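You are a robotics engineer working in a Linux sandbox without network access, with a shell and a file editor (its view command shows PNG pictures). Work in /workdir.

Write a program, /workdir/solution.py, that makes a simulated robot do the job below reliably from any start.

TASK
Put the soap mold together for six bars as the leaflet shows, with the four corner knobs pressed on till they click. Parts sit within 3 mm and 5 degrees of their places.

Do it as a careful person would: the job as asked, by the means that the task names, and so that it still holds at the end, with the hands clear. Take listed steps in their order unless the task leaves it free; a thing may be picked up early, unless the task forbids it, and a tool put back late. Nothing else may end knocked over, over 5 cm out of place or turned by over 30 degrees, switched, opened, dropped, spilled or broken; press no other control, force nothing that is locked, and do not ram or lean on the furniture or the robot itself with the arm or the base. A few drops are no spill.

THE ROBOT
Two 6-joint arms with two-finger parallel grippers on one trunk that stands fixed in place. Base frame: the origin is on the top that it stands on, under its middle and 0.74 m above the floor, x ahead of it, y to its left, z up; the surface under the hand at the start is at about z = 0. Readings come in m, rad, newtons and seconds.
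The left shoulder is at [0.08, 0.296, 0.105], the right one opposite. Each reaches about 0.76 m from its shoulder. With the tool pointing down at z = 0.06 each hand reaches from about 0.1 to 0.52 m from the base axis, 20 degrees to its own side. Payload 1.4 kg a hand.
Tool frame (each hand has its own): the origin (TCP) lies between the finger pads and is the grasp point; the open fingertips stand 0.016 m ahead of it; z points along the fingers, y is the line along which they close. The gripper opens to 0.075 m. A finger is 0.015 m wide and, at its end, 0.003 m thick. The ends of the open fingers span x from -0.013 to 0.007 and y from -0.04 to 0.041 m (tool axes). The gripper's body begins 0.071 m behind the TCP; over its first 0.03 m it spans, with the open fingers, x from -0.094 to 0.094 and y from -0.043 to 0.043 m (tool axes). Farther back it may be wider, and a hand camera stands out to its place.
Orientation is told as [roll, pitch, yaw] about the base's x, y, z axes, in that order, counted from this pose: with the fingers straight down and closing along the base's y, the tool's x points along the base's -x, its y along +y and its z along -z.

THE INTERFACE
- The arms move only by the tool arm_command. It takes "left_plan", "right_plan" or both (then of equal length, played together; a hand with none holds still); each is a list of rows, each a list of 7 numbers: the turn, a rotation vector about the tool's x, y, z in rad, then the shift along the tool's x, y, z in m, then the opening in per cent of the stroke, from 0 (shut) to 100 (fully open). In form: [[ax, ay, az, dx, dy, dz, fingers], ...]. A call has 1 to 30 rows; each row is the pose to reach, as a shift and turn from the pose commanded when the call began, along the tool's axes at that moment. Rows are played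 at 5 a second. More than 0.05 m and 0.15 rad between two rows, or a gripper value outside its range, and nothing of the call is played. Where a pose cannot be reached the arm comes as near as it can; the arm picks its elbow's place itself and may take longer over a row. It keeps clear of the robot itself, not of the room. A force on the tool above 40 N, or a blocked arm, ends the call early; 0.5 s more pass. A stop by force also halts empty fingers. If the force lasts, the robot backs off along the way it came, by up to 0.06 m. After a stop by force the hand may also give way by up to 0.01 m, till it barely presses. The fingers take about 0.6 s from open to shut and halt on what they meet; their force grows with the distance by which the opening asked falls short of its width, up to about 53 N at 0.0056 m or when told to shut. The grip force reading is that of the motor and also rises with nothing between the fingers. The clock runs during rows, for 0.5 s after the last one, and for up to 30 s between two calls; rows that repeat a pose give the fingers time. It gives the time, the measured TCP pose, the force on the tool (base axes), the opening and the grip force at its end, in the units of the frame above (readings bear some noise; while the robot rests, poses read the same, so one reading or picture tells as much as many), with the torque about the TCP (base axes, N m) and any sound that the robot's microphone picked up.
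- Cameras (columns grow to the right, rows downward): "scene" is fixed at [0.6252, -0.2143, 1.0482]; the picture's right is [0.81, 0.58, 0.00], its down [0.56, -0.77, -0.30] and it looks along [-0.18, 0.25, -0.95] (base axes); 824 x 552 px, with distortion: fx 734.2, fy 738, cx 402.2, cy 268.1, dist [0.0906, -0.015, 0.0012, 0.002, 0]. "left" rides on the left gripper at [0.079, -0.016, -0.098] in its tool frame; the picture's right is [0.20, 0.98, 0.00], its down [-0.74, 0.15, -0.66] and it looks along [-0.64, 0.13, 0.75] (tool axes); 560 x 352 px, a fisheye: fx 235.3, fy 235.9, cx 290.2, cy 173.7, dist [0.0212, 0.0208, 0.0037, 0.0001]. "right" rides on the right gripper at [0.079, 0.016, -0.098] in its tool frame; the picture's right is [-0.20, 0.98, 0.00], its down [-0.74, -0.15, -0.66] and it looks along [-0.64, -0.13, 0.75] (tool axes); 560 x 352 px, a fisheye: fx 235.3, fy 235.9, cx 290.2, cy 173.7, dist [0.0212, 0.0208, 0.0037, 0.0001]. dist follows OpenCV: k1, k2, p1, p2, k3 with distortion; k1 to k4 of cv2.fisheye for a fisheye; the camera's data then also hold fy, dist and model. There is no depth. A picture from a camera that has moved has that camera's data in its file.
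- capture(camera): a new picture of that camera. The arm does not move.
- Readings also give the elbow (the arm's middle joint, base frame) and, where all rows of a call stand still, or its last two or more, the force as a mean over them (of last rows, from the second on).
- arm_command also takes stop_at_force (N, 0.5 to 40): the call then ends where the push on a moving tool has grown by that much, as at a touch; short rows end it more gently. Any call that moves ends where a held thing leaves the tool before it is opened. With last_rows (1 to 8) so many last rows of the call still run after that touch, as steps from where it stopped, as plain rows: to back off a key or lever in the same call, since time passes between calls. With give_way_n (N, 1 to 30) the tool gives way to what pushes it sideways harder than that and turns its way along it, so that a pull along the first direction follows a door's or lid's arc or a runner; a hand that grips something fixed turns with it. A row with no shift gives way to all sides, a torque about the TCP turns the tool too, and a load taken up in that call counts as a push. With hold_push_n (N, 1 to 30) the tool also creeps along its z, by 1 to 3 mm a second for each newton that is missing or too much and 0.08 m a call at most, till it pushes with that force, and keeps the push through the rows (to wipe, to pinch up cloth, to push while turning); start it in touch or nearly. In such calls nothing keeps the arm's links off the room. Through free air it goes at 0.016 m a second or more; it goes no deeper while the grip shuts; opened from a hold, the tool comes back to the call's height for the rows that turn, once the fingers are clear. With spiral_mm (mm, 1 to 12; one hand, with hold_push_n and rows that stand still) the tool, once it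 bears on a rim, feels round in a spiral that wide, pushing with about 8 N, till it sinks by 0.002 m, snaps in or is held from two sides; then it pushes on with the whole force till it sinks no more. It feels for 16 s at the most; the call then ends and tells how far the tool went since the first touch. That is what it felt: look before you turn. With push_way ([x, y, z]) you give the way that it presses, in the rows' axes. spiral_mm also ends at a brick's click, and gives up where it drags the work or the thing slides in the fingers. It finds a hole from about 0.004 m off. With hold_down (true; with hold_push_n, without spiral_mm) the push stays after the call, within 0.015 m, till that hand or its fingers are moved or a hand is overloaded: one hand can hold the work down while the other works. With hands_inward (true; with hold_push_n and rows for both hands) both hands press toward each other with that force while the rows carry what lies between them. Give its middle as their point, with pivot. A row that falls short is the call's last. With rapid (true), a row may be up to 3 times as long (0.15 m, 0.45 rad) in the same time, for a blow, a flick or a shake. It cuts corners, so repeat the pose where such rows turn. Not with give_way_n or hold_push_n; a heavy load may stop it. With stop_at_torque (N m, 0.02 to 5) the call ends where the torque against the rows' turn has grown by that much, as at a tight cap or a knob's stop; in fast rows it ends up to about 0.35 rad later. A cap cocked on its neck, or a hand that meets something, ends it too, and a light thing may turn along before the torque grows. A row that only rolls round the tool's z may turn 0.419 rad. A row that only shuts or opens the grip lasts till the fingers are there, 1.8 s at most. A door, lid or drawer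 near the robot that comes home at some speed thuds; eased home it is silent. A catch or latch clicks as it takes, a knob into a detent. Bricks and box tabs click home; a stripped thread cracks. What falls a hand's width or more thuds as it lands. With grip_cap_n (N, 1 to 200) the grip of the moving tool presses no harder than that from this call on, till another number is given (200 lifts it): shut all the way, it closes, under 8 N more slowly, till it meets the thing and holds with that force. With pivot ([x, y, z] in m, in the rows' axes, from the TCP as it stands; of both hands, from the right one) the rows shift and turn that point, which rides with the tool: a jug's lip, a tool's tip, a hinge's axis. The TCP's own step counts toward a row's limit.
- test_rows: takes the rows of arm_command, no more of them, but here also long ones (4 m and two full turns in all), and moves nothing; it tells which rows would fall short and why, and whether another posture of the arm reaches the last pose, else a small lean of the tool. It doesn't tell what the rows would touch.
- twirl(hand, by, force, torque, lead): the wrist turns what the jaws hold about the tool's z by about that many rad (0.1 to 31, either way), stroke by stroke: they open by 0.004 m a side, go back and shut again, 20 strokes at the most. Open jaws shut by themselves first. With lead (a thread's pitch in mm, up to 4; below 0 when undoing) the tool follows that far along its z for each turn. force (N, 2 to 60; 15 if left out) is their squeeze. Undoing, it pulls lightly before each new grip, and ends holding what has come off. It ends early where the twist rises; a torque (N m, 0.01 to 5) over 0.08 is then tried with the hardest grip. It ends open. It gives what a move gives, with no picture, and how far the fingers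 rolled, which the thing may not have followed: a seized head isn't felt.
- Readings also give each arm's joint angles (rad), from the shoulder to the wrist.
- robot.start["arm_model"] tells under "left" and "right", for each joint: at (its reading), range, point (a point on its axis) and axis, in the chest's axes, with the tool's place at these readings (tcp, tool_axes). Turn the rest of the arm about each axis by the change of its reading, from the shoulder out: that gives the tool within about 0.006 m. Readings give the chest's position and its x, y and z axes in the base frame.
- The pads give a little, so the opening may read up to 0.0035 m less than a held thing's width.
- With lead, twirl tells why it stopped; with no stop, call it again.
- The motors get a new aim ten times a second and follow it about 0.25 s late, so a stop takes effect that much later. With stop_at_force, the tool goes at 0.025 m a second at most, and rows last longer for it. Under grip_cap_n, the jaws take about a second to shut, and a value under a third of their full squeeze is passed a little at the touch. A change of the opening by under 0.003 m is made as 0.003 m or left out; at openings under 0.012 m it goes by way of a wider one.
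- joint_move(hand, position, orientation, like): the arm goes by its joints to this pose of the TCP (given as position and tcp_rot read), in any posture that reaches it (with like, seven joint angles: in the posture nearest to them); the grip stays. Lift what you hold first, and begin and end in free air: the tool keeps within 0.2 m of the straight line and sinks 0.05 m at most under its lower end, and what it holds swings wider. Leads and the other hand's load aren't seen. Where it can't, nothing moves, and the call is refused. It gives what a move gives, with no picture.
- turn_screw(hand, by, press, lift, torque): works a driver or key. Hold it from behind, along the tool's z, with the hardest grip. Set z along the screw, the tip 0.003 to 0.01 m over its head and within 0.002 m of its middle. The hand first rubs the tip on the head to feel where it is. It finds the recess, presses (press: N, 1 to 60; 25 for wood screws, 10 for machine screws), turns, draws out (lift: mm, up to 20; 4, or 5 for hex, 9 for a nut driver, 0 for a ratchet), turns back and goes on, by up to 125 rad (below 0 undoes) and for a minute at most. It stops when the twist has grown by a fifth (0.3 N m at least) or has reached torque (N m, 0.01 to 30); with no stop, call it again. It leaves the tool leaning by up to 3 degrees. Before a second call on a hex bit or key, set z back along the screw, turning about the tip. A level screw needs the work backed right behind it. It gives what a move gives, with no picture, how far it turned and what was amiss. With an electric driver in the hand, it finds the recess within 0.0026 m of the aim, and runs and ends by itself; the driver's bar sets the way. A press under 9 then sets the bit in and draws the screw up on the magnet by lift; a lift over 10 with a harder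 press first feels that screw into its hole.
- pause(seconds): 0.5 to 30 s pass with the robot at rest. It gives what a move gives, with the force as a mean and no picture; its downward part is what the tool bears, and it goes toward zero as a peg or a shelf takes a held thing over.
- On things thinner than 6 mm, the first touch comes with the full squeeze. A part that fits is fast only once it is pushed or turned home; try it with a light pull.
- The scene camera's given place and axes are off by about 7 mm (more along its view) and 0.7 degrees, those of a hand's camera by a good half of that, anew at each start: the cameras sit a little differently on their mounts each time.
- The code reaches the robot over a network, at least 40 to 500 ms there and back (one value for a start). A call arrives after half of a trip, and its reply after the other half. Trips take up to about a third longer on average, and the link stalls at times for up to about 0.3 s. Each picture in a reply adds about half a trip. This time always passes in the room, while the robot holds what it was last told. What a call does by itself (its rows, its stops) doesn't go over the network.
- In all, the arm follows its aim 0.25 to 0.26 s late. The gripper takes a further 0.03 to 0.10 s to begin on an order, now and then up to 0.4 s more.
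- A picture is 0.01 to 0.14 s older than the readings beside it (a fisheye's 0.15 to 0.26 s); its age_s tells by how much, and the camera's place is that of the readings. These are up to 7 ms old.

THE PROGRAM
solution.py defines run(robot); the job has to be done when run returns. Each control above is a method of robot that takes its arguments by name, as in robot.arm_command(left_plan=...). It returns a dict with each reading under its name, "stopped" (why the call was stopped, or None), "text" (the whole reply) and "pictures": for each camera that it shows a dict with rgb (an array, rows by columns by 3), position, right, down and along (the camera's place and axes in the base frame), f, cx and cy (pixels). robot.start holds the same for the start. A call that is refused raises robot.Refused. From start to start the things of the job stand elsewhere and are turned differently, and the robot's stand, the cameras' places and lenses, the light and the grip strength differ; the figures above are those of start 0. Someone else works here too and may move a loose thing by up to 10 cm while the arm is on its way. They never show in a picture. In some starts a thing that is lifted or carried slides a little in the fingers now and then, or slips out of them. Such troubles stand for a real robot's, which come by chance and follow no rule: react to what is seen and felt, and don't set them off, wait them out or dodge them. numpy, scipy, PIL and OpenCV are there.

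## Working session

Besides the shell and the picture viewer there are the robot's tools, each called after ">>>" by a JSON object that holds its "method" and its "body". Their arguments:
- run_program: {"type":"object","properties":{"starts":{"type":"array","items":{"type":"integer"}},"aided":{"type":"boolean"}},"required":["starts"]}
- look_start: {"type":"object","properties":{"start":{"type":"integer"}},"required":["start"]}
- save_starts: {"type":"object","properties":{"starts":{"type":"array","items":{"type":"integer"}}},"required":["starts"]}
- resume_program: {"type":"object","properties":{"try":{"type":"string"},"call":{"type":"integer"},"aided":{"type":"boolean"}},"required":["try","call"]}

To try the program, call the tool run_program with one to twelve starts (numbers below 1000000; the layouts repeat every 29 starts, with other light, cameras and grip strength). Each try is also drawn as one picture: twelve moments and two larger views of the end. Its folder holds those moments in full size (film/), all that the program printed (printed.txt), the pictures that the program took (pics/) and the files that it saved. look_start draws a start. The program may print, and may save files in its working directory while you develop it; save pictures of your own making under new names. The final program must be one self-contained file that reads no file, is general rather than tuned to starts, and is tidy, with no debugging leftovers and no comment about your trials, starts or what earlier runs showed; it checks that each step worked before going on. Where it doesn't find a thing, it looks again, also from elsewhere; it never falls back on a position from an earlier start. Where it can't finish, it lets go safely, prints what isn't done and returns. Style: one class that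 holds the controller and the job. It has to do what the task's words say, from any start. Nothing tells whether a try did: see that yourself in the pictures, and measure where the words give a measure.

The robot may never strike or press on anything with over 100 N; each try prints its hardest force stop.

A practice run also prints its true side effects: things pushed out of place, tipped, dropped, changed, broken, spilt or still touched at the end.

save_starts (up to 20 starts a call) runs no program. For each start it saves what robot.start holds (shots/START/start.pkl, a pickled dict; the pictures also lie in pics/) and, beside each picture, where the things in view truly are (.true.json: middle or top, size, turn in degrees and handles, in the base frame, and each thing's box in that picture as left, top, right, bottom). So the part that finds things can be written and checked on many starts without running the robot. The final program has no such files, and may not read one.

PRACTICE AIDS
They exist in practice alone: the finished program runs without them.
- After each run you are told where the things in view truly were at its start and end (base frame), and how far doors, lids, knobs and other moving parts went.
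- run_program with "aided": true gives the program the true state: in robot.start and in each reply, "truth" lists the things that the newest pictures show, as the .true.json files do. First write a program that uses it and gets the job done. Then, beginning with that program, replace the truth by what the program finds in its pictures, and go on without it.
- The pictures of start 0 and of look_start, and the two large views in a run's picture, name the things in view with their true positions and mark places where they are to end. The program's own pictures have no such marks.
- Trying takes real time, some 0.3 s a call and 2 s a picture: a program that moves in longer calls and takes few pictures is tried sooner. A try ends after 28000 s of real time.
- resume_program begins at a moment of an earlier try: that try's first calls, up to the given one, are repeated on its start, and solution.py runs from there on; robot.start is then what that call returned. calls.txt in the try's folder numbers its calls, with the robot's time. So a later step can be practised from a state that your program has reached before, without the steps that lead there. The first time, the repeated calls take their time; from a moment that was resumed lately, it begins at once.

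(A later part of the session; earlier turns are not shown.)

```bash
cd /workdir; sed -n 1,400p src/d_job.py
```

```text
    # ------------------------------------------------------------ planning

    def waiting(self, kind):
        """The parts of a kind that are not in the mold yet."""
        return [name for name in self.things() if name.startswith(kind) and self.frames[name].parent != 'base']

    def free_seats(self, kind):
        taken = [self.frames[name].rest[:3, 3] for name in self.on('base') if name.startswith(kind)]
        return [seat for seat in SEATS[kind] if all(norm(seat[:3, 3] - place) > 0.01 for place in taken)]

    def ranked(self, options):
        """Options, which begin with their merit, from the best on. After setbacks chance has a growing say."""
        whims = 0.03 * self.setbacks * self.random.random(len(options))
        return [options[index] for index in np.argsort(-whims - [option[0] for option in options])]

    def hover_ease(self, hand, tools, height=HOVER):
        return np.minimum(self.ease(hand, tools), self.ease(hand, shift(z=height) @ tools))

    def plate_ease(self, hand, kind, poses):
        """How easily a hand holds a plate at, and hovering over, some poses: by pose, end and tilt."""
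        return self.hover_ease(hand, poses[..., None, None, :, :] @ plate_grips(kind)) - 0.1 * abs(TILTS - 35 * DEG)

    def facing(self):
        """The long board's frame turned so that its x points to the nearer shoulder, and that side's hand."""
        board = self.pose('long board')
        hand = min(SIDE, key=lambda hand: norm(root_of(hand) - board[:3, 3]))
        return max(board @ HALF_TURNS, key=lambda pose: pose[:3, X] @ (root_of(hand) - pose[:3, 3])), hand

    def pull_needed(self):
        """The least shift and turn of the long board after which a hand takes its plates easily, and that hand."""
        def fetching(moves, steepest):
            eases = np.array([self.plate_ease(hand, part[:-2], moves @ self.pose(part)) for part in parts])
            return eases[..., TILTS < steepest].max((-1, -2)).min(0)

        (board, hand), parts = self.facing(), self.on('long board')
        if not parts or fetching(EYE, 51 * DEG) > (COMFORT if self.board_home is None else 0.06):
            return EYE, hand
        length, heading, turn = (mesh(range(30, 220, 15), range(-24, 25, 8), range(-15, 16, 3)) * [MM, DEG, DEG]).T
        moves = board @ planar(length * np.cos(heading), length * np.sin(heading), turn) @ inv(board)
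        room = self.room_at(carry(moves @ board, rim_of('long board')), ['long board', *parts, *self.family('base')])
        merit = np.minimum(fetching(moves, 46 * DEG), 0.25) + 8 * np.minimum(room.min(1), 0.018)
        return moves[(merit - 0.5 * length - 0.25 * abs(heading - turn / 4) - 0.04 * abs(turn)).argmax()], hand

    def workability(self, bases, pull):
        """How easily the hardest of the remaining steps is done, for some poses of the base."""
        eases = []
        for kind in PLATES:
            parts = [(pull if self.frames[name].parent == 'long board' else EYE) @ self.pose(name)
                     for name in self.waiting(kind) if self.frames[name].parent in STANDS]
            fetch = {hand: self.plate_ease(hand, kind, np.array(parts)).max(1).min(0) if parts else 1 for hand in SIDE}
            eases += [np.max([np.minimum(self.plate_ease(hand, kind, bases @ seat), fetch[hand]) for hand in SIDE],
                             (0, 2, 3)) for seat in self.free_seats(kind)]
        for seat in self.free_seats('knob'):
            tops = (bases @ seat)[:, :3, 3] + [0, 0, 0.03]
            tools = {hand: pinching(tops, heading_to(hand, tops), 25 * DEG) for hand in SIDE}
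            eases.append(np.max([self.ease(hand, tools[hand]) for hand in SIDE], 0))
        return np.min(eases, 0)

    def base_room(self, bases):
        """How far the base is from other things and from the table's sides."""
        rim = carry(bases, rim_of('base'))
        return np.minimum(self.room_at(rim, ['base'] + self.on('base')), 0.355 - abs(rim[..., Y])).min(-1)

    def fetch_room(self, bases, pull):
        """How far the base is from where the long board is to go, and from the hand that takes its plates there."""
        rim = carry(inv(pull @ self.facing()[0]) @ bases, rim_of('base'))
        return distance_to(FETCH_ZONE, rim).min(-1) + (not self.on('long board'))

    def base_is_handy(self, pull):
        """Whether the base can stay where it is. The demands fall with each tow, and once the work has begun."""
        base = self.pose('base')[None]
        demand = 0.06 if self.on('base') else max(COMFORT - 0.03 * (self.tows + 1), 0.06)
        room = -0.01 if pull is EYE else 0.005
        return self.workability(base, pull)[0] > demand and self.fetch_room(base, pull)[0] > room

    def handles(self):
        """Where the base can be towed by: a point on it, the tool's headings there and the width to grip."""
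        walls = [self.frames[name].rest for name in self.on('base') if 'wall' in name]
        if walls:
            return [(wall[:3, 3] + [0, 0, 0.042], yaw_of(wall @ HALF_TURNS), 6 * MM) for wall in walls]
        return [((post - 2 * MM * np.sign(post)) * [1, 1, 0] + [0, 0, 0.057], HEADINGS[::6], 24 * MM) for post in POSTS]

    def plan_tow(self, pull):
        """The tow, if any, that brings the base nearest to a good place: hand, grip, width, way and likely end."""
        base = self.pose('base')
        places = mesh(np.arange(0.24, 0.6, 0.02), np.arange(-0.26, 0.3, 0.02), np.arange(0, 180, 10) * DEG)
        places = places[piecewise(lambda some: self.fetch_room(planar(*some.T), pull), places) > 0.025]
        places = places[piecewise(lambda some: self.base_room(planar(*some.T)), places) > 0.025]
        merit = piecewise(lambda some: self.workability(planar(*some.T), pull), places)
        places = places[merit >= min(merit.max() - 0.03, COMFORT + 0.03)]
        moves = mesh(np.arange(-0.3, 0.31, 0.025), np.arange(-0.3, 0.31, 0.025), (-1, 0, 1))
        moves = moves[(norm(moves[:, :2], axis=1) > 0.02) & (norm(moves[:, :2], axis=1) < 0.31)]

        def miss(ends):
            off = np.hypot(norm(ends[:, None, :2, 3] - places[:, :2], axis=2),
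                           0.25 * wrap(yaw_of(ends)[:, None] - places[:, 2], np.pi))
            return np.sort(off, 1)[:, :6].mean(1)

        def crowding(point, moves):
            return sum(np.maximum(0.015 - self.base_room(towed(base, point, moves + [0, 0, veer])), 0).max(1)
                       for veer in (-0.7, 0.2, 1.1))

        options = []
        for handle in self.handles():
            ways = towed(base, handle[0], moves)
            costs = piecewise(miss, ways[:, -1]) + 0.05 * norm(moves[:, :2], axis=1) + 0.01 * abs(moves[:, 2])
            some = np.argsort(costs)[:400]
            costs = costs[some] + 2 * piecewise(lambda few: crowding(handle[0], few), moves[some], 100)
            options += [(-cost, handle, way, twist) for cost, way, twist in zip(costs, ways[some], moves[some, 2])]
        for _, handle, way, twist in sorted(options, key=lambda option: -option[0]):
            about = shift(*handle[0])
            leads = way @ about @ spin(Z, twist * np.minimum(np.arange(1, len(way) + 1) * 10, 22) * DEG) @ inv(about)
            hand, grip = self.tow_grip(handle, leads)
            if hand:
                return hand, grip, handle[2], leads, way[-1]

    def tow_grip(self, handle, way):
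        """A free hand and a grip on a handle with which it can follow the base along a way."""
        base, (point, headings, width) = self.pose('base'), handle
        grips = shift(*point) @ pointing(*mesh(headings, np.arange(0, 51, 5) * DEG).T)
        poses = np.r_[(shift(z=0.05) @ base)[None], base[None], way[1::3], shift(z=0.03) @ way[-1:]]
        options = [(min(ease, 0.3) - 0.2 * grip[Z, X] ** 2, hand, grip) for hand in SIDE if not self.on(hand)
                   for ease, grip in zip(self.ease(hand, poses[:, None] @ grips).min(0), grips) if ease > 0.1]
        for _, hand, grip in self.ranked(options):
            joints = joints_for(hand, poses @ grip)
            if (self.clearance(hand, joints[:2], width + SPARE).min() > 0.006
                    and self.clearance(hand, joints, width, self.family('base')).min() > 0.015):
                return hand, grip
        return None, None

    def plan_plate(self, kind):
        """The hand, the plate of a kind and the grip with which one gets into the mold most easily."""
        options, grips = [], plate_grips(kind)
        for hand, part, seat in product(SIDE, self.waiting(kind), self.free_seats(kind)):
            fetch = self.plate_ease(hand, kind, self.pose(part))
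            place = self.plate_ease(hand, kind, self.pose('base') @ seat)
            for end, way, tilt in product(range(2), range(2), range(len(TILTS))):
                ease = min(fetch[end, tilt], place[way, tilt])
                if ease > 0:
                    options.append((min(ease, 0.3) - 0.15 * abs(TILTS[tilt] - 35 * DEG), hand, part, grips[end, tilt],
                                    self.pose('base') @ seat @ grips[way, tilt]))
        for _, hand, part, grip, last in self.ranked(options):
            tools = shift(z=[[0], [HOVER]]) @ np.array([self.pose(part) @ grip, last])
            if self.clearance(hand, joints_for(hand, tools), 0.02, [part]).min() > 2 * MM:
                return hand, part, grip
        raise RuntimeError(f'no hand reaches both a {kind} and its place')

    def choose_seat(self, hand, part):
        """Puts the frame 'seat' where the held part goes most easily into the mold. Tells whether there is a place."""
        options, knob = [], part in KNOBS
        for seat, turn in product(self.free_seats(part[:-2]), spin(Z, HEADINGS) if knob else HALF_TURNS):
            tool = self.pose('base') @ seat @ turn @ inv(self.pose(part, hand))
            joints, ease = joints_for(hand, tool), self.hover_ease(hand, tool, 0.04 if knob else HOVER)
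            room = self.clearance(hand, joints, max(self.gap(hand), 0.02), [part]) if ease > 0.01 else -1
            if room > 0:
                room = min(room, self.leeway(hand, self.bearing(hand, part, tool, 30), KNOB_GAP) / 3) if knob else room
                options.append((ease + 20 * min(room, 0.004) - 0.1 * knob * abs(joints[5]), seat @ turn))
        if options:
            self.add('seat', 'base', self.ranked(options)[0][1], spread(0, 0))
        return bool(options)

    def seating(self, hand, kind, grips):
        """For some grips on a plate, how easily a hand brings it to a free seat."""
        seats = np.concatenate([self.pose('base') @ seat @ HALF_TURNS for seat in self.free_seats(kind)])
        return self.hover_ease(hand, seats[:, None] @ grips).max(0)

    def plan_pick(self, part):
        """The hand and the grip with which a plate that lies about is best picked up."""
        kind, options = part[:-2], []
        grips = loose_grips(kind)
        tools = self.pose(part) @ grips
        ways = np.array([backed(tools, 7 * MM), backed(tools, 0.055), shift(z=0.06) @ tools])
        for hand, edges in product(SIDE, (False, True)):
            ease = self.ease(hand, ways).min(0)
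            some = np.flatnonzero((ease > 0.03) & (by_edges(grips) == edges) & (tools[:, Z, Z] < 0.2))
            joints = joints_for(hand, ways[:2, some])
            room = self.clearance(hand, joints, EDGE_GAP if edges else FACE_GAP, [part]).min(0, initial=1)
            ready = well_held(kind, grips[some]) & (self.seating(hand, kind, grips[some]) > 0.05)
            passed = self.seating(OTHER[hand], kind, plate_grips(kind).reshape(-1, 4, 4)).max() > 0.05
            merits = (np.minimum(ease[some], 0.2) + 20 * np.minimum(room, 0.005) + np.where(ready, 0.3, 0.15 * passed)
                      - 0.1 * edges * abs(grips[some, X, Z]))
            options += [(merits[k], hand, grips[some[k]], ready[k]) for k in np.flatnonzero(room > -MM)]
        if not options:
            raise RuntimeError(f'no hand gets at the {part}')
        options = self.ranked(options)[:25]
        return next(((hand, grip) for _, hand, grip, ready in options if ready or self.plan_handover(hand, part, grip)),
                    options[0][1:3])

    def plan_handover(self, giver, part, held):
        """Where one hand, with a given grip, holds a plate out, and the usual grip for the other hand; or None."""
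        taker, grips = OTHER[giver], plate_grips(part[:-2]).reshape(-1, 4, 4)
        poses = shift(*self.random.uniform((0.2, -0.15, 0.17), (0.45, 0.15, 0.33), (12000, 3)).T)
        poses[:, :3, :3] = Rotation.from_quat(self.random.standard_normal((len(poses), 4))).as_matrix()
        gives = poses @ held @ shift(z=[[0], [-0.05]])
        ease = self.ease(giver, gives).min(0)
        poses, gives, ease = poses[ease > 0.15], gives[:, ease > 0.15], ease[ease > 0.15]
        takes = poses[:, None] @ shift(z=[[[0]], [[0.055]]]) @ grips
        ease = np.minimum(self.ease(taker, takes).min(0), ease[:, None])
        merits = np.minimum(ease, 0.4) + 2 * self.seating(taker, part[:-2], grips).clip(0, 0.15)
        merits += 3 * norm(grips[:, :3, 3] - held[:3, 3], axis=1).clip(0, 0.07)
        for _, pose, grip in self.ranked([(merits[index], *index) for index in zip(*np.nonzero(ease > 0.15))])[:200]:
            giving, taking = joints_for(giver, gives[:, pose]), joints_for(taker, takes[:, pose, grip])
            if (self.clearance(giver, giving, OPEN, [part], taking[0]).min() > 2 * MM
                    and min(self.clearance(taker, taking, gap, [part], giving[0]).min() for gap in (0, 0.034)) > 2 * MM
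                    and self.room_at(carry(poses[pose], PLATES[part[:-2]].inside), [part]).min() > 0.06):
                return gives[0, pose], grips[grip]

    # ------------------------------------------------------------ making room to work

    def reach_for(self, hand, name, grip, gap, height):
        """Opens the fingers and brings them down to a grip on a thing, looking from above and from close by."""
        def over(distance):
            if host or name == 'base':
                return self.pose(name) @ shift(z=distance) @ grip
            return backed(self.pose(name) @ grip, distance)

        host, self.opening[hand] = self.frames[name].parent, 100 * gap / OPEN
        self.travel(hand, over(height), alone=host not in SIDE)
        self.look(hand, name, wide=True)
        self.steer(hand, over(0.55 * height))
        self.look(hand, name)
        self.steer(hand, over(0.006))
        for _ in range(3):
            miss = self.steer(hand, over(0))
            if miss < 1.5 * MM:
                break
        log('     reach miss', ((self.pose(hand) - self.pose(name) @ grip)[:3, 3] / MM).round(1))
        if miss > (4 if name in KNOBS else 6) * MM:
            self.barred[hand] += [self.aim(hand, over(0))] * (hand in self.adrift)
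            raise RuntimeError(f'the {hand} hand does not get at the {name}')

    def close_on(self, hand, name, width):
        self.widths[hand] = width
        self.set_gap(hand, 0)
        if not self.holds(hand):
            raise RuntimeError(f'the {hand} hand has not got hold of the {name}')

    def holds(self, hand):
        return max(self.widths[hand] - 3.5 * MM, 1.5 * MM) < self.gap(hand) < self.widths[hand] + 3 * MM

    def tow_base(self, hand, grip, width, way, end):
        """Tows the base along a way, towards a place where the remaining steps are within easy reach."""
        self.reach_for(hand, 'base', grip, width + SPARE, 0.05)
        self.close_on(hand, 'base', width)
        tools = shift(z=0.004) @ way @ grip
        move = (tools[-1] - tools[0])[:3, 3]
        log('   tow plan', end[:2, 3], round(yaw_of(end) / DEG), 'from', self.pose('base')[:2, 3], round(yaw_of(self.pose('base')) / DEG))
        self.tows += 1
        self.follow(hand, self.aim(hand, np.r_[tools, shift(*move / norm(move) * 0.028) @ tools[-1:]]), 0.012, 3)
        self.relax(hand)
        self.set_gap(hand, width + SPARE)
        self.add('base', None, end, spread(FLAT + (8,), (15, 15, 0.2)))
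        self.rise(hand, 0.05)

    def pull_board(self, hand, pull):
        """Draws the long board within reach by the near end of one of its plates."""
        options = []
        for part, turn, tilt in product(self.on('long board'), HALF_TURNS, np.arange(30, 61, 3) * DEG):
            grip = turn @ shift(0.014 - self.frames[part].shape.half, 0, 0.042) @ pointing(0, tilt)
            tools = shift(z=[0, 0.035]) @ self.pose(part) @ grip
            ease = min(*self.ease(hand, tools) + [0, 0.03], 0.15)
            room = min(*self.clearance(hand, joints_for(hand, tools), 0.04, [part]), 0.006)
            options.append((ease + 20 * room - 0.2 * tilt, part, grip))
        _, part, grip = self.ranked(options)[0]
        self.board_home = self.pose('long board') if self.board_home is None else self.board_home
        self.take(hand, part, grip, 0.04, 0.035)
        try:
            self.drag(hand, part, pull @ self.pose('long board'))
            self.glide(hand, self.pose('long board') @ self.in_clips(part) @ inv(self.pose(part, hand)))
            self.relax(hand)
            self.set_gap(hand, 0.03)
        finally:
            self.add(part, 'long board', self.in_clips(part), 2 * IN_CLIPS)
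            self.add('long board', None, level(self.pose('long board')), spread(FLAT + (2,), (4, 4, 0.2)))
        self.rise(hand, 0.05)

    def in_clips(self, part):
        """The upright pose of a plate on its board, as far along its clips as it is now."""
        board, stand = clips_of(part)
        return stand @ shift((inv(stand) @ self.pose(part, board))[X, 3])

    def drag(self, hand, part, goal):
        """Leans the held plate till it jams in its clips and draws the board to a goal with it, a stretch a look."""
        lean, lead = LEAN, np.zeros(3)
        log('   pull', goal[:2, 3], round(yaw_of(goal) / DEG), 'from', self.pose('long board')[:2, 3], round(yaw_of(self.pose('long board')) / DEG))
        for stretch in range(10):
            board, stand, start = level(self.pose('long board')), self.in_clips(part), self.pose(part)[:3, 3]
            left = norm(((goal - board) @ stand)[:2, 3])
            if left < 0.008 or abs(stand[X, 3]) > 0.035:
                return
            turn = np.clip(2 * wrap(yaw_of(goal) - yaw_of(board)), -8 * DEG, 8 * DEG)
            step = ((goal - board) @ stand)[:3, 3] * min(1, 0.035 / left)
            leant = shift(*lead) @ board @ stand @ spin(Z, turn) @ spin(X, lean * np.sign(stand[Y, 3]))
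            tools = shift(*np.outer([1] if stretch else [0, 1], step).T) @ leant @ inv(self.pose(part, hand))
            self.follow(hand, self.aim(hand, tools) + windup(hand, self.joints[hand], start, [0, 0, -3.5]), 0.008, 2)
            moved = (self.pose(part)[:3, 3] - start) * [1, 1, 0]
            self.add('long board', None, level(self.pose(part)) @ inv(level(stand)), spread((0.7, 0.3, 2), (8, 3, 0.5)))
            self.look(hand, 'long board')
            lead = np.clip(lead + 0.6 * (step - moved), -0.025, 0.025)
            now = self.pose(part, 'long board')
            if now[Z, 3] < BOARD_TOP - 2 * MM:  # it cannot be in the board, so it has slid up in the fingers
                self.add(part, hand, inv(self.pose(hand)) @ shift(z=BOARD_TOP - now[Z, 3]) @ self.pose(part), SLIPPED)
            log('     drag', round(lean / DEG, 1), (moved / MM).round(0), (lead / MM).round(0), (to_vector(inv(stand) @ now) / spread(1, 1)).round(1), 'x', round(now[X, 3] / MM), (to_vector(self.pose('long board')) / spread(1, 1)).round(1), self.reading[hand + '_force'])
            if now[Z, 3] > BOARD_TOP + 5 * MM:
                lean -= 1.5 * DEG
            elif abs(now[X, 3] - stand[X, 3]) > 6 * MM:
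                lean += 2 * DEG

    def straying(self, board):
        """How far a pose of the long board is from its own place, a turn by 30 degrees counting like 5 cm."""
        home = board if self.board_home is None else self.board_home
        return np.hypot(norm((board - home)[:2, 3]), 0.1 * wrap(yaw_of(board) - yaw_of(home), np.pi))

    def plan_push(self):
        """The hand and the tool's way that push the long board back, and where it will end; or None if none helps."""
        board, options = self.pose('long board'), []
        if self.straying(board) < 0.035:
            return None
        move = (self.board_home - board)[:3, 3]
        height = max(4 - 1.5 * self.pushes, 1) * MM  # fingertips that are too high slide over the board
        front = max(HALF_TURNS, key=lambda turn: (board @ turn)[:3, X] @ move)
        for short in (0, 0.008, 0.016, 0.024):
            ways = [pushed(board @ front, norm(move) - short, turn) for turn in np.arange(-30, 31, 2) * DEG]
            way = min(ways, key=lambda way: self.straying(way[-1]))
            turn, gain = wrap(yaw_of(way[-1]) - yaw_of(way[0])), self.straying(board) - self.straying(way[-1])
            tips = way @ shift(-0.115, np.clip(-0.085 * turn, -0.022, 0.022), height)
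            tips = np.r_[tips[:1] @ shift(-0.018), tips[1:] @ spin(Z, 0.15 * turn), tips[-1:] @ shift(0.004)]
            for hand, first, last in product(SIDE, PRESS_TILTS, TILTS[:6]):
                tilts = last + (first - last) * np.linspace(1, 0, len(tips)) ** 2
                tools = tips @ pointing(0, tilts) @ shift(-4 * MM, 0, -16 * MM)
                ease = min(self.ease(hand, tools).min(), self.ease(hand, shift(z=0.04) @ tools[0]), 0.15)
                if ease > 0.02 and gain > 0.01:
                    joints = joints_for(hand, shift(z=0.007 - height) @ tools)
                    room = self.clearance(hand, joints, OPEN, ['long board']).min()
                    merit = ease + 20 * min(room, 0.002) - 0.1 * (first + last) + 4 * gain
                    options += [(merit, hand, tools, way[-1] @ front)] * int(room > -2 * MM)
        return self.ranked(options)[0][1:] if options else None

    def push_board(self, hand, tools, end):
        """Pushes the long board along a way with the tips of the open fingers."""
        board = self.pose('long board')
        log('   push', hand, np.arccos(-tools[[0, -1], 2, 2]) / DEG, self.ease(hand, tools).min(), 'to', end[:2, 3], round(yaw_of(end) / DEG), 'home', self.board_home[:2, 3], round(yaw_of(self.board_home) / DEG))
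        self.opening[hand] = 100
        self.travel(hand, shift(z=0.04) @ tools[0])
        self.look(hand, 'long board')
        tools = self.pose('long board') @ inv(board) @ tools
        self.steer(hand, shift(z=0.01) @ tools[0])
        self.steer(hand, tools[0])
        self.follow(hand, self.aim(hand, tools[1:]) + self.trim[hand], 0.012)
        self.pushes += 1
        self.glide(hand, backed(self.pose(hand), 0.025))
        self.add('long board', None, end, spread(FLAT + (4,), (15, 10, 0.2)))
        self.rise(hand, 0.05)

    # ------------------------------------------------------------ taking and placing

    def take(self, hand, part, grip, gap, height=0.055):
        """Grips a part; from then on it rides with the hand, squared up between the pads."""
        self.reach_for(hand, part, grip, gap, height)
        error = to_vector(self.pose(part, hand) @ grip)
        self.close_on(hand, part, WIDTH if by_edges(grip) else self.frames[part].shape.thickness)
        square = spin(Z, wrap(np.arctan2(-grip[X, Y], grip[Y, Y]), np.pi)) if part in KNOBS else EYE
        self.add(part, hand, from_vector(error * [0, 1, 0, 1, 0, 1]) @ inv(grip) @ square, GRIPPED)

    def holding_at(self, hand, part, height, offset=EYE):
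        """The tool poses that hold a part that high over its seat, and off it by some more."""
        return self.pose('seat') @ shift(z=height) @ offset @ inv(self.pose(part, hand))

    def offset(self, part):
        """How a part is turned and shifted against its seat."""
        return to_vector(self.pose(part, 'seat'))

    def height(self, part):
        return self.offset(part)[5]

    def bearing(self, hand, part, tool, forces):
        """The joint commands with which a tool, at a true pose, presses the held part down with some forces."""
        joints, point = self.aim(hand, tool), (tool @ self.pose(part, hand))[:3, 3]
        return joints + np.multiply.outer(forces, windup(hand, joints, point, [0, 0, -1]))

    def line_up(self, hand, part, height):
        """Brings a held part down to a height over its seat in steps, each making up for what the last one missed."""
        for above in np.array([11, 7, 3.5, 0]) * MM:
            self.steer(hand, self.holding_at(hand, part, height + above))
            if above == 7 * MM:
                self.look(hand, 'base')
        log('   aligned', (self.offset(part) / spread(1, 1)).round(1))

    def sway(self, hand, part, size):
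        """Rubs a held part about over its seat under a light, straight push."""
        rows = np.arange(1, 31)[:, None]
        waves = np.sin(2 * np.pi * rows / [11, 9, 13, 15, 6.5, 4] + self.random.uniform(0, 6, 6))
        waves *= spread((0.3, 0.4, 0.4), (2, 2, 0.7)) * size * np.sqrt(abs(np.sin(np.pi * rows / len(rows))))
        joints = self.aim(hand, self.holding_at(hand, part, self.height(part), from_vector(waves)))
        self.follow(hand, joints + windup(hand, self.joints[hand], self.pose(part)[:3, 3], [0, 0, -2.5]))
        self.look(hand, 'base')

    def lower(self, hand, part, low):
        """Lets a held part down towards its seat, swaying it ever wider where it hangs. Tells whether it got low."""
```

```bash
cd /workdir; sed -n 401,780p src/d_job.py; cat src/e_tail.py
```

```text
        stuck = 0
        while stuck < 4 and self.height(part) > low + 0.7 * MM * stuck:
            height = self.height(part)
            if stuck:
                self.sway(hand, part, stuck + 0.3)
            else:
                self.glide(hand, self.holding_at(hand, part, max(height - 0.01, low - 0.004)), 0.003)
            log('   down', stuck, (self.offset(part) / spread(1, 1)).round(1))
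            stuck = 0 if height - self.height(part) > 2.5 * MM else stuck + 1
        return stuck < 4

    def let_go(self, hand, part, gap):
        """Leaves the held part in its seat in the mold and checks it."""
        self.set_gap(hand, gap)
        self.unchecked = hand, part, self.pose(hand, part), gap
        self.add(part, 'base', self.frames['seat'].rest, spread((1, 1, 0.5), (0.6, 0.6, 3)))
        self.rise(hand, 0.05)
        self.check()

    def check(self):
        """Looks whether the part that was put in last is home. A plate that stands high is taken out again."""
        hand, part, grip, gap = self.unchecked
        if norm(self.pose(hand, part)[:3, 3]) > 0.15:
            self.travel(hand, shift(z=0.05) @ self.pose(part) @ grip)
        self.look(hand, part)
        self.unchecked = None
        log('   end', part, (self.offset(part) / spread(1, 1)).round(1))
        off = self.offset(part)
        if part not in KNOBS and off[5] + abs(off[Y]) * self.frames[part].shape.half > 3.5 * MM:
            self.take(hand, part, grip, gap)
            self.rise(hand, HOVER, 0.005)

    def deliver(self, hand, part):
        """Puts the held part where it belongs or, if it is badly held for that, sees to it that it is taken anew."""
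        has_seat = self.choose_seat(hand, part)
        if self.setbacks > 3 and self.setbacks % 3 == 1:
            self.set_aside(hand, part)
        elif part in KNOBS:
            upright = has_seat and -0.05 < -self.holding_at(hand, part, 0)[Z, X] < 0.7
            self.put_on(hand, part) if upright else self.lay_down(hand, part)
        elif has_seat and self.insert(hand, part):
            self.let_go(hand, part, 0.02)
        else:
            self.hand_over(hand, part)

    def set_aside(self, hand, part):
        """Sets a held part down on a free spot of the table."""
        boxes, held = self.frames[part].shape.boxes, self.pose(part, hand)
        fingertips = mesh([-0.008, 0.008], [0], [0.017])
        corners = np.r_[carry(held, mesh(*zip(boxes[:, 0].min(0), boxes[:, 1].max(0)))), fingertips]
        downs = pointing(0, np.arange(-35, 60, 3) * DEG)
        heights = carry(downs, corners)[..., Z]
        down = (heights[:, :-2].mean(1) - heights.min(1)).argmin()
        spots = mesh(np.arange(0.2, 0.56, 0.03), np.arange(-0.24, 0.25, 0.03), HEADINGS)
        tools = planar(*spots.T, MM - heights[down].min()) @ downs[down]
        tools, gap = tools[self.hover_ease(hand, tools, 0.05) > 0.15], min(self.gap(hand) + 0.018, OPEN)
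        rooms = piecewise(lambda some: self.room_at(carry(some, corners), [part]).min(1), tools)
        for _, tool in self.ranked(list(zip(rooms, tools)))[:300]:
            if self.clearance(hand, joints_for(hand, shift(z=0.01) @ tool), gap) > 0.006:
                self.travel(hand, shift(z=0.05) @ tool)
                self.glide(hand, tool)
                self.set_gap(hand, gap)
                self.lose(part)
                return self.rise(hand, 0.07)
        raise RuntimeError(f'there is no place to set the {part} down')

    # ------------------------------------------------------------ the plates

    def fit_plate(self, hand, part, grip, gap):
        board = self.frames[part].parent
        self.take(hand, part, grip, gap)
        self.relax(hand)
        if board:
            self.doubt(board, spread(FLAT + (1,), (2, 2, 0)))
        self.rise(hand, 0.025, 0.005)
        self.rise(hand, HOVER - 0.02)
        self.check_grip(self.snap(hand), part)
        self.deliver(hand, part)

    def insert(self, hand, part):
        """Lowers the held plate into its seat. Tells whether it is in; if not, it is lifted out."""
        if not well_held(part[:-2], self.pose(hand, part)):
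            return False
        height, overs = 0.054, self.holding_at(hand, part, HOVER + np.array([0, 0.01, 0.02]))
        self.travel(hand, overs[np.count_nonzero(self.ease(hand, overs[1:]) > 0.06)])
        self.look(hand, 'base')
        for _ in range(3):
            if not well_held(part[:-2], self.pose(hand, part)):
                break
            self.line_up(hand, part, height)
            if self.lower(hand, part, 1.5 * MM) or self.height(part) < 8 * MM:
                self.relax(hand)
                return True
            height = self.height(part) + 8 * MM
        self.glide(hand, self.holding_at(hand, part, max(self.height(part), HOVER)), 0.005)
        return False

    def hand_over(self, giver, part):
        """Passes the held plate to the other hand, which takes it with a usual grip."""
        plan, taker = self.plan_handover(giver, part, self.pose(giver, part)), OTHER[giver]
        if not plan:
            return self.set_aside(giver, part)
        log('   handover', (plan[0] @ self.pose(part, giver))[:3].round(2).tolist(), joints_for(giver, plan[0]))
        self.travel(giver, plan[0])
        self.check_grip(self.snap(giver), part)
        self.take(taker, part, plan[1], 0.034)
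        self.set_gap(giver, min(self.gap(giver) + 0.022, OPEN))
        self.glide(giver, self.pose(giver) @ shift(z=-0.05))
        self.check_grip(self.snap(taker), part)
        self.park(giver)

    # ------------------------------------------------------------ the knobs

    def lead_way(self, hand, tools, gap):
        """The leeway of the commands that bring a tool down to some poses, as they have to lead it."""
        return self.leeway(hand, self.aim(hand, shift(z=-0.01) @ tools), gap)

    def knob_grips(self, hand, name, headings, tilts, lifts=(0,)):
        """Clear and easy tool poses that pinch a loose knob's rim: their merit, tilts against its axis and poses."""
        pose = self.pose(name)
        axis = pose[:3, Z] * np.sign(pose[Z, Z] + 1e-9)
        lean = np.arccos(min(axis[Z], 1))
        own = shift(*pose[:3, 3]) @ spin(Z, np.arctan2(axis[Y], axis[X])) @ spin(Y, lean)
        headings, tilts, lifts = mesh(headings, tilts, lifts).T
        tools = shift(z=lifts) @ own @ pinching(np.zeros(3), headings, tilts, (3 + 4 * np.sin(lean) ** 2) * MM)
        ways = np.array([backed(tools, distance) for distance in (0, 0.025, 0.05)])
        ease = self.ease(hand, ways).min(0)
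        some = np.flatnonzero((ease > 0.05) & (tools[:, Z, Z] < -0.65) & (abs(tools[:, Z, Y]) < 0.6))
        joints = joints_for(hand, ways[:, some])
        room, tight = (self.clearance(hand, joints, gap, [name]).min(0, initial=1) for gap in (KNOB_GAP, TIGHT_GAP))
        room, leeway = np.maximum(room, tight - MM), self.lead_way(hand, tools[some], TIGHT_GAP)
        merit = (np.minimum(ease[some], 0.3) + 25 * np.minimum(room - 0.004, 0) + 25 * np.minimum(leeway - 0.012, 0)
                 - 8 * lifts[some] - 0.15 * abs(tools[some, Z, Y]))
        return merit[tight > -MM], tilts[some[tight > -MM]], tools[some[tight > -MM]]

    def pressing(self, hand):
        """For each tilt, how well a hand presses a knob onto the free post where that is easiest."""
        places = np.array([(self.pose('base') @ seat)[:3, 3] for seat in self.free_seats('knob')])
        ease = self.hover_ease(hand, pinching(places, heading_to(hand, places), PRESS_TILTS[:, None]), 0.04)
        return np.minimum(ease.max(1), 0.25) - 0.3 * abs(PRESS_TILTS - 15 * DEG)

    def plan_knob(self, name):
        """The best way to take a knob that lies flat straight to a post: merit, hand and the tool's pose."""
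        options = []
        for hand in SIDE if self.pose(name)[Z, Z] > 0.98 else ():
            merits = self.pressing(hand)
            for ease, tilt, tool in zip(*self.knob_grips(hand, name, HEADINGS, PRESS_TILTS)):
                merit = min(ease, merits[abs(PRESS_TILTS - tilt).argmin()]) - 0.01 * abs(joints_for(hand, tool)[5])
                options += [(merit, hand, tool)] * int(merit > 0.03)
        return self.ranked(options)[0] if options else (0, None, None)

    def laying_spots(self, name):
        """Free places on the boards from where a knob is easy to bring to a post."""
        grid = mesh(np.arange(-0.08, 0.081, 0.02), np.arange(-0.09, 0.091, 0.03), [0.024])
        spots = np.concatenate([carry(self.pose(board), grid) for board in STANDS])
        spots = spots[self.room_at(spots + [0, 0, 0.026], [name]) > 0.0395]
        fetch = np.max([np.minimum(self.ease(hand, pinching(spots, heading_to(hand, spots), PRESS_TILTS[:, None])),
                                   self.pressing(hand)[:, None]).max(0) for hand in SIDE], 0)
        return spots[fetch > fetch.max() - 0.03]

    def layings(self, hand, held, spots):
        """Tool poses that set a knob, held in some pose, down on one of the spots as flat as may be, with merits."""
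        downs = pointing(*mesh(HEADINGS, KNOB_TILTS).T)
        knobs = downs @ held
        lean = np.arccos(np.clip(knobs[:, Z, Z], -1, 1))
        lift = BOARD_TOP + knob_height(lean) + MM - knobs[:, Z, 3]
        some = np.flatnonzero(lean < lean.min() + 25 * DEG)
        spot = spots[self.random.integers(len(spots), size=len(some))]
        tools = shift(spot[:, X], spot[:, Y], lift[some]) @ downs[some]
        ease = self.hover_ease(hand, tools, 0.04)
        merits = np.minimum(ease, 0.2) - 0.3 * np.maximum(lean[some] - 10 * DEG, 0)
        return list(zip(merits[ease > 0.03], tools[ease > 0.03]))

    def can_lay(self, hand, name, tool):
        return self.clearance(hand, joints_for(hand, shift(z=3 * MM) @ tool), KNOB_GAP, [name]) > 0

    def plan_relay(self, name):
        """The hand and the tool's pose with which a knob is best taken to be laid flat where it is easy to fetch."""
        spots, headings = self.laying_spots(name), np.r_[HEADINGS, HEADINGS + 7.5 * DEG]
        options = [(merit + min(ease - 0.2, 0), hand, tool, end) for hand in SIDE
                   for ease, _, tool in zip(*self.knob_grips(hand, name, headings, ANY_TILTS, (0, 3 * MM, 6 * MM)))
                   for merit, end in self.layings(hand, inv(tool) @ self.pose(name), spots)]
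        for _, hand, tool, end in self.ranked(options):
            if self.can_lay(hand, name, end):
                return hand, tool
        raise RuntimeError(f'no hand gets at the {name}')

    def inspect(self, name):
        """Looks at a spotted knob from close by, with the hand that is likely to take it. Tells whether it is one."""
        (_, hand, tool), place = self.plan_knob(name), self.pose(name)[:3, 3]
        views = self.views_of(place, 0.065, KNOB_GAP)
        self.tried.append(place[:2])
        for _, hand, tool in self.ranked(views + ([(0.3, hand, backed(tool, 0.05))] if hand else []))[:1]:
            picture = self.view(hand, tool, KNOB_GAP)
            return self.make_out(picture, name, place, self.spotted_from) or any(
                self.make_out(picture, name, spot, self.pose(picture.camera)[:3, 3])
                for spot in self.dark_spots(picture)[:2] if norm(spot - place) < 0.08)
        self.frames[name].shape = None
        return False

    def sightings(self):
        """The knobs that were spotted; then those that a new survey shows, then those that the hands' cameras show."""
        yield self.waiting('knob')
        self.survey()
        yield self.waiting('knob')
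        for picture in self.lookouts():
            self.spot_knobs(picture)
            yield self.waiting('knob')

    def next_knob(self):
        """The handiest loose knob, seen from close by."""
        for names in self.sightings():
            for name in sorted(names, key=lambda name: self.tries_at(self.pose(name)[:3, 3]) - self.plan_knob(name)[0]):
                if self.inspect(name):
                    return name
        raise RuntimeError('no loose knob can be found')

    def fit_knob(self):
        """Takes the handiest knob: straight to a post if it can be, else to a better place."""
        name = self.next_knob()
        _, hand, tool = self.plan_knob(name)
        log('   knob plan', name, round(_, 2), hand, self.pose(name)[:3, 3], self.pose(name)[:3, 2])
        if hand:
            self.take_knob(hand, name, tool)
            return self.deliver(hand, name)
        for _ in range(2):
            hand, tool = self.plan_relay(name)
            self.travel(hand, backed(tool, 0.05))
            if not self.tell_faces(self.look(hand, name, wide=True), name):
                self.take_knob(hand, name, tool)
                return self.lay_down(hand, name)
        raise RuntimeError(f'it is not clear which way round the {name} lies')

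    def take_knob(self, hand, name, tool):
        wide, tight = (min(self.clearance(hand, joints_for(hand, tool), gap, [name]), self.lead_way(hand, tool, gap))
                       for gap in (KNOB_GAP, TIGHT_GAP))
        gap = TIGHT_GAP if min(tight, 0.007) > wide + MM else KNOB_GAP
        self.take(hand, name, inv(self.pose(name)) @ tool, gap, 0.05)
        self.tried.pop()
        tool = self.pose(hand)
        self.follow(hand, self.aim(hand, np.array([shift(z=0.008) @ tool, backed(tool, 0.045)])), 0.008)

    def lay_down(self, hand, name):
        """Sets the held knob down, as flat as may be, where it is easy to fetch."""
        spots = self.laying_spots(name)
        options = [option for _ in range(5) for option in self.layings(hand, self.pose(name, hand), spots)]
        end = next((tool for _, tool in self.ranked(options) if self.can_lay(hand, name, tool)), None)
        if end is None:
            raise RuntimeError(f'there is no place to lay the {name} down')
        self.travel(hand, shift(z=0.04) @ end)
        self.steer(hand, shift(z=0.01) @ end)
        self.glide(hand, end)
        self.set_gap(hand, KNOB_GAP)
        self.add(name, None, self.pose(name), spread(5, 3))
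        self.rise(hand, 0.04)

    def put_on(self, hand, name):
        """Sets the held knob on its pin and presses it home."""
        self.travel(hand, self.holding_at(hand, name, 0.035))
        self.look(hand, 'base')
        self.heard = ''
        for _ in range(3):
            self.line_up(hand, name, 0.0135)
            if self.lower(hand, name, 5 * MM) and self.press(hand, name):
                return self.let_go(hand, name, KNOB_GAP)
        self.rise(hand, 0.04)
        self.lay_down(hand, name)
        raise RuntimeError(f'the {name} does not go onto its pin')

    def clicked(self):
        return 'snap' in self.heard or 'click' in self.heard

    def press(self, hand, name):
        """Presses a held knob down its pin ever harder. Tells whether it has clicked."""
        tool, force = self.holding_at(hand, name, 0), 0
        while force < 36 and not self.clicked():
            self.follow(hand, self.bearing(hand, name, tool, force + np.linspace(0, 4, 4)[1:]))
            force += 4
        log('   pressed', force, self.clicked(), (self.offset(name) / spread(1, 1)).round(1), self.reading[hand + '_force'])
        self.follow(hand, self.bearing(hand, name, tool, np.linspace(force, 0, 8)[1:]))
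        return self.clicked()

    # ------------------------------------------------------------ the job

    def left_to_do(self):
        return [kind for kind in SEATS for _ in self.free_seats(kind)]

    def advance(self):
        """Does the step that the state of the job calls for. Tells whether there was one."""
        kinds, (pull, puller) = self.left_to_do(), self.pull_needed()
        loads = [(hand, part) for hand in SIDE for part in self.on(hand)]
        loose = [part for part in self.on(None) if kinds and part[:-2] == kinds[0] != 'knob']
        if self.unchecked:
            self.check()
        elif loose and not loads:
            hand, grip = self.plan_pick(loose[0])
            log('   pick', hand, grip[:3].round(3).tolist())
            self.fit_plate(hand, loose[0], grip, EDGE_GAP if by_edges(grip) else FACE_GAP)
        elif kinds and not self.base_is_handy(pull) and (tow := self.plan_tow(pull)):
            self.tow_base(*tow)
        elif loads:
            self.deliver(*loads[0])
        elif pull is not EYE:
            self.pull_board(puller, pull)
        elif kinds and kinds[0] in PLATES:
            self.fit_plate(*self.plan_plate(kinds[0]), 0.034)
        elif push := self.plan_push():
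            self.push_board(*push)
        elif kinds:
            self.fit_knob()
        else:
            return False
        return True

    def withdraw(self, hand):
        """After a mishap: keeps a part that is still held, lets go of anything else and lifts the hand."""
        for part in self.on(hand):
            if not self.holds(hand):
                self.lose(part)
        if not self.on(hand) and self.opening[hand] == 0:
            self.relax(hand)
            self.set_gap(hand, min(self.gap(hand) + 0.014, OPEN))
        for _ in range(3):
            if self.pose(hand)[Z, 3] > 0.13:
                return
            self.relax(hand)
            slants = mesh(*[(-0.6, -0.3, 0, 0.3, 0.6)] * 2, [1])
            ways = shift(*np.multiply.outer(slants.T, (0.015, 0.03, 0.05))) @ self.pose(hand)
            rooms = np.minimum(self.clearance(hand, joints_for(hand, ways)), 0.1 * self.ease(hand, ways)).clip(-1, 0.01)
            merits = 10 * (rooms.sum(1) - 0.01 * norm(slants[:, :2], axis=1))
            for _, end in self.ranked(list(zip(merits, ways[:, -1]))):
                if self.permitted(hand, end):
                    self.glide(hand, end)
                    break

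    def give_up(self, reason):
        """Empties and parks the hands, and tells what is not done."""
        undone = [f'a {kind} is not in place' for kind in self.left_to_do()]
        if self.board_home is not None and self.straying(self.pose('long board')) > 0.05:
            undone.append('the long board is not back in its place')
        for hand in SIDE:
            try:
                self.withdraw(hand)
                for part in self.on(hand):
                    self.set_aside(hand, part)
                self.park(hand)
            except Exception as error:
                undone.append(str(error))
        print(f"Gave up, as {reason or 'nothing brings the job on'}. Not done: {', '.join(undone)}.")

    def run(self):
        least, steps, mishap = np.inf, 0, None
        while self.setbacks < 8 and steps < 16:
            try:
                if 'right fingers' not in self.frames:
                    self.prepare()
                for hand in SIDE if mishap else ():
                    self.withdraw(hand)
                mishap = None
                self.survey()
                if not self.advance():
                    return print('The mold is put together.')
            except Exception as error:
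                mishap = error
                self.setbacks += 1
                log('!! mishap', error)
                self.mishap_hook()
            steps += 1
            if len(self.left_to_do()) < least:
                least, steps, self.setbacks = len(self.left_to_do()), 0, 0
                self.barred, self.tried = {hand: [] for hand in SIDE}, []
        self.give_up(mishap)


def run(robot):
    MoldAssembler(robot).run()
```

```bash
cd /workdir; cat dev/q6.py; cat dev/hook.py; cat dev/lib.py; cat dev/sumry.sh
```

```text
"""a thing is moved unseen before a look: old and new logic"""
from lib import *
import re,copy,collections
_log=log
def log(*a): pass
class Old(MoldAssembler):
    def fitting(self,fit): return [n for n in fit.counts if fit.quality[n]>GOOD_FIT]
    def look(self, hand, target, wide=False):
        def named(groups): return list(dict.fromkeys([target] + self.in_sight(picture, groups)))
        picture, group = self.snap(hand), self.frames[target].parent or target
        names = named([group, 'base', *STANDS] if wide else [group])
        fit = self.match(picture, names)
        if fit.quality[target] < GOOD_FIT:
            self.doubt(group, spread(FLAT + (4,), (12, 12, 0))); self.doubt(target, 2 * IN_CLIPS); self.fade(self.plays[hand], 2 * PLAY, 0.5)
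            names = named([group, 'base', *STANDS]); fit = self.match(picture, names)
        if fit.quality[target] < GOOD_FIT: raise RuntimeError
        self.learn(picture, names, fit)
cases=[]
for f in sorted(glob.glob('/workdir/runs/04[01]_*/log.txt')+glob.glob('/workdir/runs/037_*/log.txt')):
    if 'start439' in f or '037_start455' in f: continue
    L=open(f).read().split('\n'); seen=set()
    for i,l in enumerate(L):
        a=re.match(r"> (reach_for|insert|put_on) #\d+ t=\d+ \['(\w+)', '([^']+)'",l)
        if not a: continue
        b=next((re.match(r'  #(\d+) t',x) for x in L[i+1:i+4] if re.match(r'  #(\d+) t=\d+ (left|right)',x)),None)
        if not b: continue
        first=a[2] not in seen; seen.add(a[2])
        if a[1]=='reach_for' and (a[3]=='base' or first): cases.append((f.split('/')[-2],int(b[1]),a[2],a[3],True,'first' if first else 'later'))
        elif a[1]!='reach_for' and hash((f,i))%12==0: cases.append((f.split('/')[-2],int(b[1]),a[2],'base',False,'insert'))
part=int(sys.argv[1]); rnd=np.random.default_rng(part); S=collections.defaultdict(collections.Counter)
for run,n,hand,target,wide,kind in cases[part::2]:
    m0,pic,_=replay(run,n); m0.misses=0
    def make(cls,move):
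        m=cls.__new__(cls); m.__dict__.update({k:(v.copy() if isinstance(v,np.ndarray) else v) for k,v in m0.__dict__.items()}); m.frames={k:Data(**vars(f)) for k,f in m0.frames.items()}
        m.random=np.random.default_rng(5); m.snap=lambda c:pic; m.check_grip=lambda *a:None
        m.frames['base'].rest=move@m.frames['base'].rest
        try: m.look(hand,target,wide)
        except RuntimeError: return None
        return m
    clean=make(MoldAssembler,EYE)
    if clean is None: print('clean fails',run,n); continue
    for k in range(2):
        d=rnd.uniform(0.01,0.1); a=rnd.uniform(0,6.3); c=shift(*m0.pose('base')[:3,3])
        move=shift(d*np.cos(a),d*np.sin(a))@c@spin(Z,rnd.uniform(-10,10)*DEG)@inv(c); out=[]
        for cls in (Old,MoldAssembler):
            m=make(cls,move)
            if m is None: r='mishap'
            else:
                rel=norm(carry(m.pose(target,hand),np.array([[.05,0,.04]]))-carry(clean.pose(target,hand),np.array([[.05,0,.04]])))/MM
                cal=norm((m.pose(hand)-clean.pose(hand))[:3,3])/MM
                r='false' if rel>4 else 'skewed' if cal>8 else 'ok'
            S[kind+(' base' if target=='base' else ' other'),cls.__name__][r]+=1; out.append(r)
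        if out[1] in('false','skewed'): print(run,n,hand,target,kind,round(d/MM),out,round(rel,1),round(cal,1),flush=True)
for k in sorted(S): print(k,dict(S[k]))


# ======== development hooks ========
import time as _time, traceback as _tb, pickle as _pk
np.set_printoptions(precision=3, suppress=True, linewidth=170)
cv2.setNumThreads(1)
_LOG = open('log.txt', 'w')
TRUTH = open('truth.txt', 'w')
TRACE = open('trace.txt', 'w')
def log(*a):
    print(*a, file=_LOG, flush=True)
def _overlay(m, pic, names, s=2):
    im = cv2.resize(np.uint8(pic.rgb[:, :, ::-1]), None, fx=s, fy=s, interpolation=cv2.INTER_CUBIC)
    for k, n in enumerate(names):
        p, st = m.outline(pic, n)
        if len(p):
            for u in m.imaged(pic, n, p, st).pixels:
                cv2.circle(im, (int((u[0] + .5) * s), int((u[1] + .5) * s)), 1,
                           [(0, 0, 255), (255, 0, 0), (0, 255, 255), (255, 0, 255)][k % 4], -1)
    return im
class _Rob:
    def __init__(s, r):
        s.r, s.start, s.Refused, s.n, s.truth = r, r.start, r.Refused, 0, r.start.get('truth')
    def __getattr__(s, k):
        f = getattr(s.r, k)
        def g(**kw):
            rep = f(**kw)
            s.n += 1
            if 'truth' in rep and k == 'capture':
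                s.truth = rep['truth']
                T = s.truth['things'] if isinstance(s.truth, dict) else s.truth
                print(s.n, kw['camera'], ' | '.join(f"{t['name']} {t.get('centre')} {t.get('yaw')} {t.get('tilt')}" for t in T), file=TRUTH, flush=True)
            if k == 'arm_command' and TRACE: print(s.n, round(rep['clock'], 1), *[x for h in SIDE if h + '_plan' in kw for x in (h, rep[h + '_position'], rep[h + '_tcp_rot'], rep[h + '_force'], rep[h + '_finger_gap'])], file=TRACE, flush=True)
            extra = [l for l in rep.get('text', '').split('\n') if any(w in l.lower() for w in ('sound', 'heard', 'click', 'thud', 'microph', 'short', 'slip'))]
            if extra or rep.get('stopped'): log(f'   #{s.n} {k}', rep.get('stopped'), extra)
            return rep
        return g
_Base = MoldAssembler
class MoldAssembler(_Base):
    count = 0
    def __init__(self, robot):
        _Base.__init__(self, _Rob(robot))
    def snap(self, camera):
        pic = _Base.snap(self, camera)
        pic.n = self.robot.n
        return pic
    def dump(self, tag):
        d = {k: v for k, v in self.__dict__.items() if k not in ('robot', 'orderly', 'rnd', 'troubles')}
        d['orderly'] = None
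        d['frames'] = {k: Data(slot=f.slot, parent=f.parent, rest=f.rest, shape=next((('P', a) for a, b in PLATES.items() if b is f.shape), None) or next((('S', a) for a, b in SHAPES.items() if b is f.shape), None) or (('K', 0) if f.shape is KNOB else None)) for k, f in self.frames.items()}
        _pk.dump(d, open(f'state_{tag}.pkl', 'wb'))
    def match(self, picture, names):
        if getattr(picture, 'dumped', 0) == 0 and DUMP:
            picture.dumped = 1
            self.dump(f'{picture.n:03d}')
            _pk.dump((picture.camera, picture.lens, names), open(f'pic_{picture.n:03d}.pkl', 'wb'))
        return _Base.match(self, picture, names)
    def learn(self, picture, names, fit=None):
        fit = fit or self.match(picture, names)
        good = _Base.learn(self, picture, names, fit)
        log(f'  #{picture.n} t={self.reading["clock"]:.0f} {picture.camera}:', ' '.join(f'{n.replace(" ", "_")}={fit.quality[n]:.2f}/{fit.counts[n]}' for n in names if fit.counts[n] > 7))
        cv2.imwrite(f'o{picture.n:03d}.jpg', _overlay(self, picture, names))
        return good
    def mishap_hook(self):
        log(''.join(_tb.format_exc().split('\n')[-8:-2:3]))
        for c in ('scene', 'left', 'right'):
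            if c == 'scene' or abs(self.joints[c] - self.homes[c]).max() > 0.1:
                p = self.snap(c)
                cv2.imwrite(f'm{p.n:03d}_{c}.jpg', _overlay(self, p, self.things()))
        self.mishaps = getattr(self, 'mishaps', 0) + 1
        if self.mishaps > MAX_MISHAPS: raise SystemError('too many mishaps')
    def look(self, hand, *needed, **kw):
        try:
            return _Base.look(self, hand, *needed, **kw)
        except RuntimeError:
            log('  look failed', needed)
            raise
def _traced(name):
    f = getattr(_Base, name)
    def g(self, *a, **k):
        t = _time.process_time()
        log(f'> {name} #{self.robot.n} t={self.reading["clock"]:.0f}', [x for x in a if isinstance(x, (str, int, float))])
        r = f(self, *a, **k)
        if name == 'survey':
            log('   at', ' | '.join(f'{n} {self.pose(n)[:2, 3]} {yaw_of(self.pose(n)) / DEG:.0f}' for n in list(SHAPES)[:3]), 'knobs', len(self.waiting('knob')))
        return r
    setattr(MoldAssembler, name, g)
for _n in ('survey', 'tow_base', 'pull_board', 'fit_plate', 'insert', 'reach_for', 'fit_knob', 'push_board', 'put_on', 'hand_over', 'set_aside', 'find_plate', 'lay_down', 'withdraw', 'inspect'):
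    if hasattr(_Base, _n): _traced(_n)
DUMP = True
MAX_MISHAPS = 9
def run(robot):
    m = MoldAssembler(robot)
    try:
        m.run()
    except Exception:
        log(_tb.format_exc())
        print(_tb.format_exc().split('\n')[-2])
        for c in ('scene', 'left', 'right'):
            p = m.snap(c)
            cv2.imwrite(f'fail_{c}.jpg', _overlay(m, p, m.things()))
    import resource; log('rss', resource.getrusage(0).ru_maxrss // 1024, 'calls', m.robot.n, 'clock', m.reading['clock'], 'cpu', _time.process_time())
def resumed(robot, run, n):
    """the assembler as it stood at picture call n of an earlier run"""
    m = MoldAssembler.__new__(MoldAssembler)
    m.__dict__.update(_pk.load(open(f'/workdir/runs/{run}/state_{n:03d}.pkl', 'rb')))
    for f in m.frames.values():
        f.shape = None if f.shape is None else {'P': PLATES, 'S': SHAPES, 'K': {0: KNOB}}[f.shape[0]][f.shape[1]]
    for h in SIDE: m.frames[h + ' fingers'].shape = finger_shape(h)
    m.robot = _Rob(robot)
    m.robot.n = n
    return m
def true_of(m, word):
    T = m.robot.truth['things'] if isinstance(m.robot.truth, dict) else m.robot.truth
    return [(t['name'], t.get('centre'), t.get('yaw'), t.get('tilt')) for t in T if word in t['name']]
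import sys,os,glob,pickle,json,time,cv2,numpy as np
sys.path.insert(0,'/workdir/dev')
np.set_printoptions(precision=3,suppress=True,linewidth=170)
src=''.join(open(f).read() for f in sorted(glob.glob('/workdir/src/[a-e]_*.py')))
open('/tmp/sol.py','w').write(src)
exec(compile(src,'/tmp/sol.py','exec'))
from mont import mont
class Fake:
    Refused=KeyError
    def __init__(s,n): s.start=pickle.load(open(f'/workdir/shots/{n}/start.pkl','rb'));s.true=json.load(open(f'/workdir/shots/{n}/pics/000_scene.true.json'))['things']
    def capture(s,camera): return {'pictures':s.start['pictures']}
def overlay(m,pic,names,s=2):
    im=cv2.resize(np.uint8(pic.rgb[:,:,::-1]),None,fx=s,fy=s,interpolation=cv2.INTER_CUBIC)
    for k,n in enumerate(names):
        p,st=m.outline(pic,n)
        if len(p):
            for u in m.imaged(pic,n,p,st).pixels: cv2.circle(im,(int((u[0]+.5)*s),int((u[1]+.5)*s)),1 if s>1.5 else 0,[(0,0,255),(255,0,0),(0,255,255),(255,0,255)][k%4],-1)
    return im
def replay(run,n):
    """the assembler as it was before the picture of call n was matched"""
    d=glob.glob(f'/workdir/runs/{run:03d}_*' if isinstance(run,int) else f'/workdir/runs/{run}')[0]
    m=MoldAssembler.__new__(MoldAssembler);m.__dict__.update(pickle.load(open(f'{d}/state_{n:03d}.pkl','rb')))
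    for k,f in m.frames.items():
        s=f.shape; f.shape=None if s is None else {'P':PLATES,'S':SHAPES,'K':{0:KNOB}}[s[0]][s[1]]
    for h in SIDE:
        if h+' fingers' in m.frames: m.frames[h+' fingers'].shape=finger_shape(h)
    cam,lens,names=pickle.load(open(f'{d}/pic_{n:03d}.pkl','rb'))
    return m,develop(cam,lens),names
def relcov(m,a,b,pt):
    (A,ta),(B,tb)=m.locate(a),m.locate(b);t=ta-tb;p=carry(A,np.array([pt]))[0]
    J=B[:3,:3].T@(t[3:]+np.cross(t[:3].T,p).T);return np.sqrt(np.diag(J@m.cov@J.T))
def log(*a): print(*a)
#!/bin/bash
# usage: sumry.sh RUN
for d in /workdir/runs/$1_*; do
  echo "== $(basename $d) $(tail -1 $d/printed.txt | cut -c1-150) | $(tail -1 $d/log.txt | cut -c1-60)"
  echo "   tows $(grep -c '^> tow_base' $d/log.txt) pulls $(grep -c '^> pull_board' $d/log.txt) pushes $(grep -c '^> push_board' $d/log.txt) lays $(grep -c '^> lay_down' $d/log.txt) sways $(grep -c 'down [1-4]' $d/log.txt) press $(grep pressed $d/log.txt | awk '{printf "%s%s ",$2,($3=="True"?"":"!")}') ends $(grep '^   end' $d/log.txt | sed 's/.* \(-\?[0-9.]*\) *\]/\1/' | tr '\n' ' ')"
  grep -n -E "!!|#[0-9]+ (arm|joint).*(stopped|reach|thud|left|slip)" $d/log.txt | cut -c1-190 | head -8
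done
```

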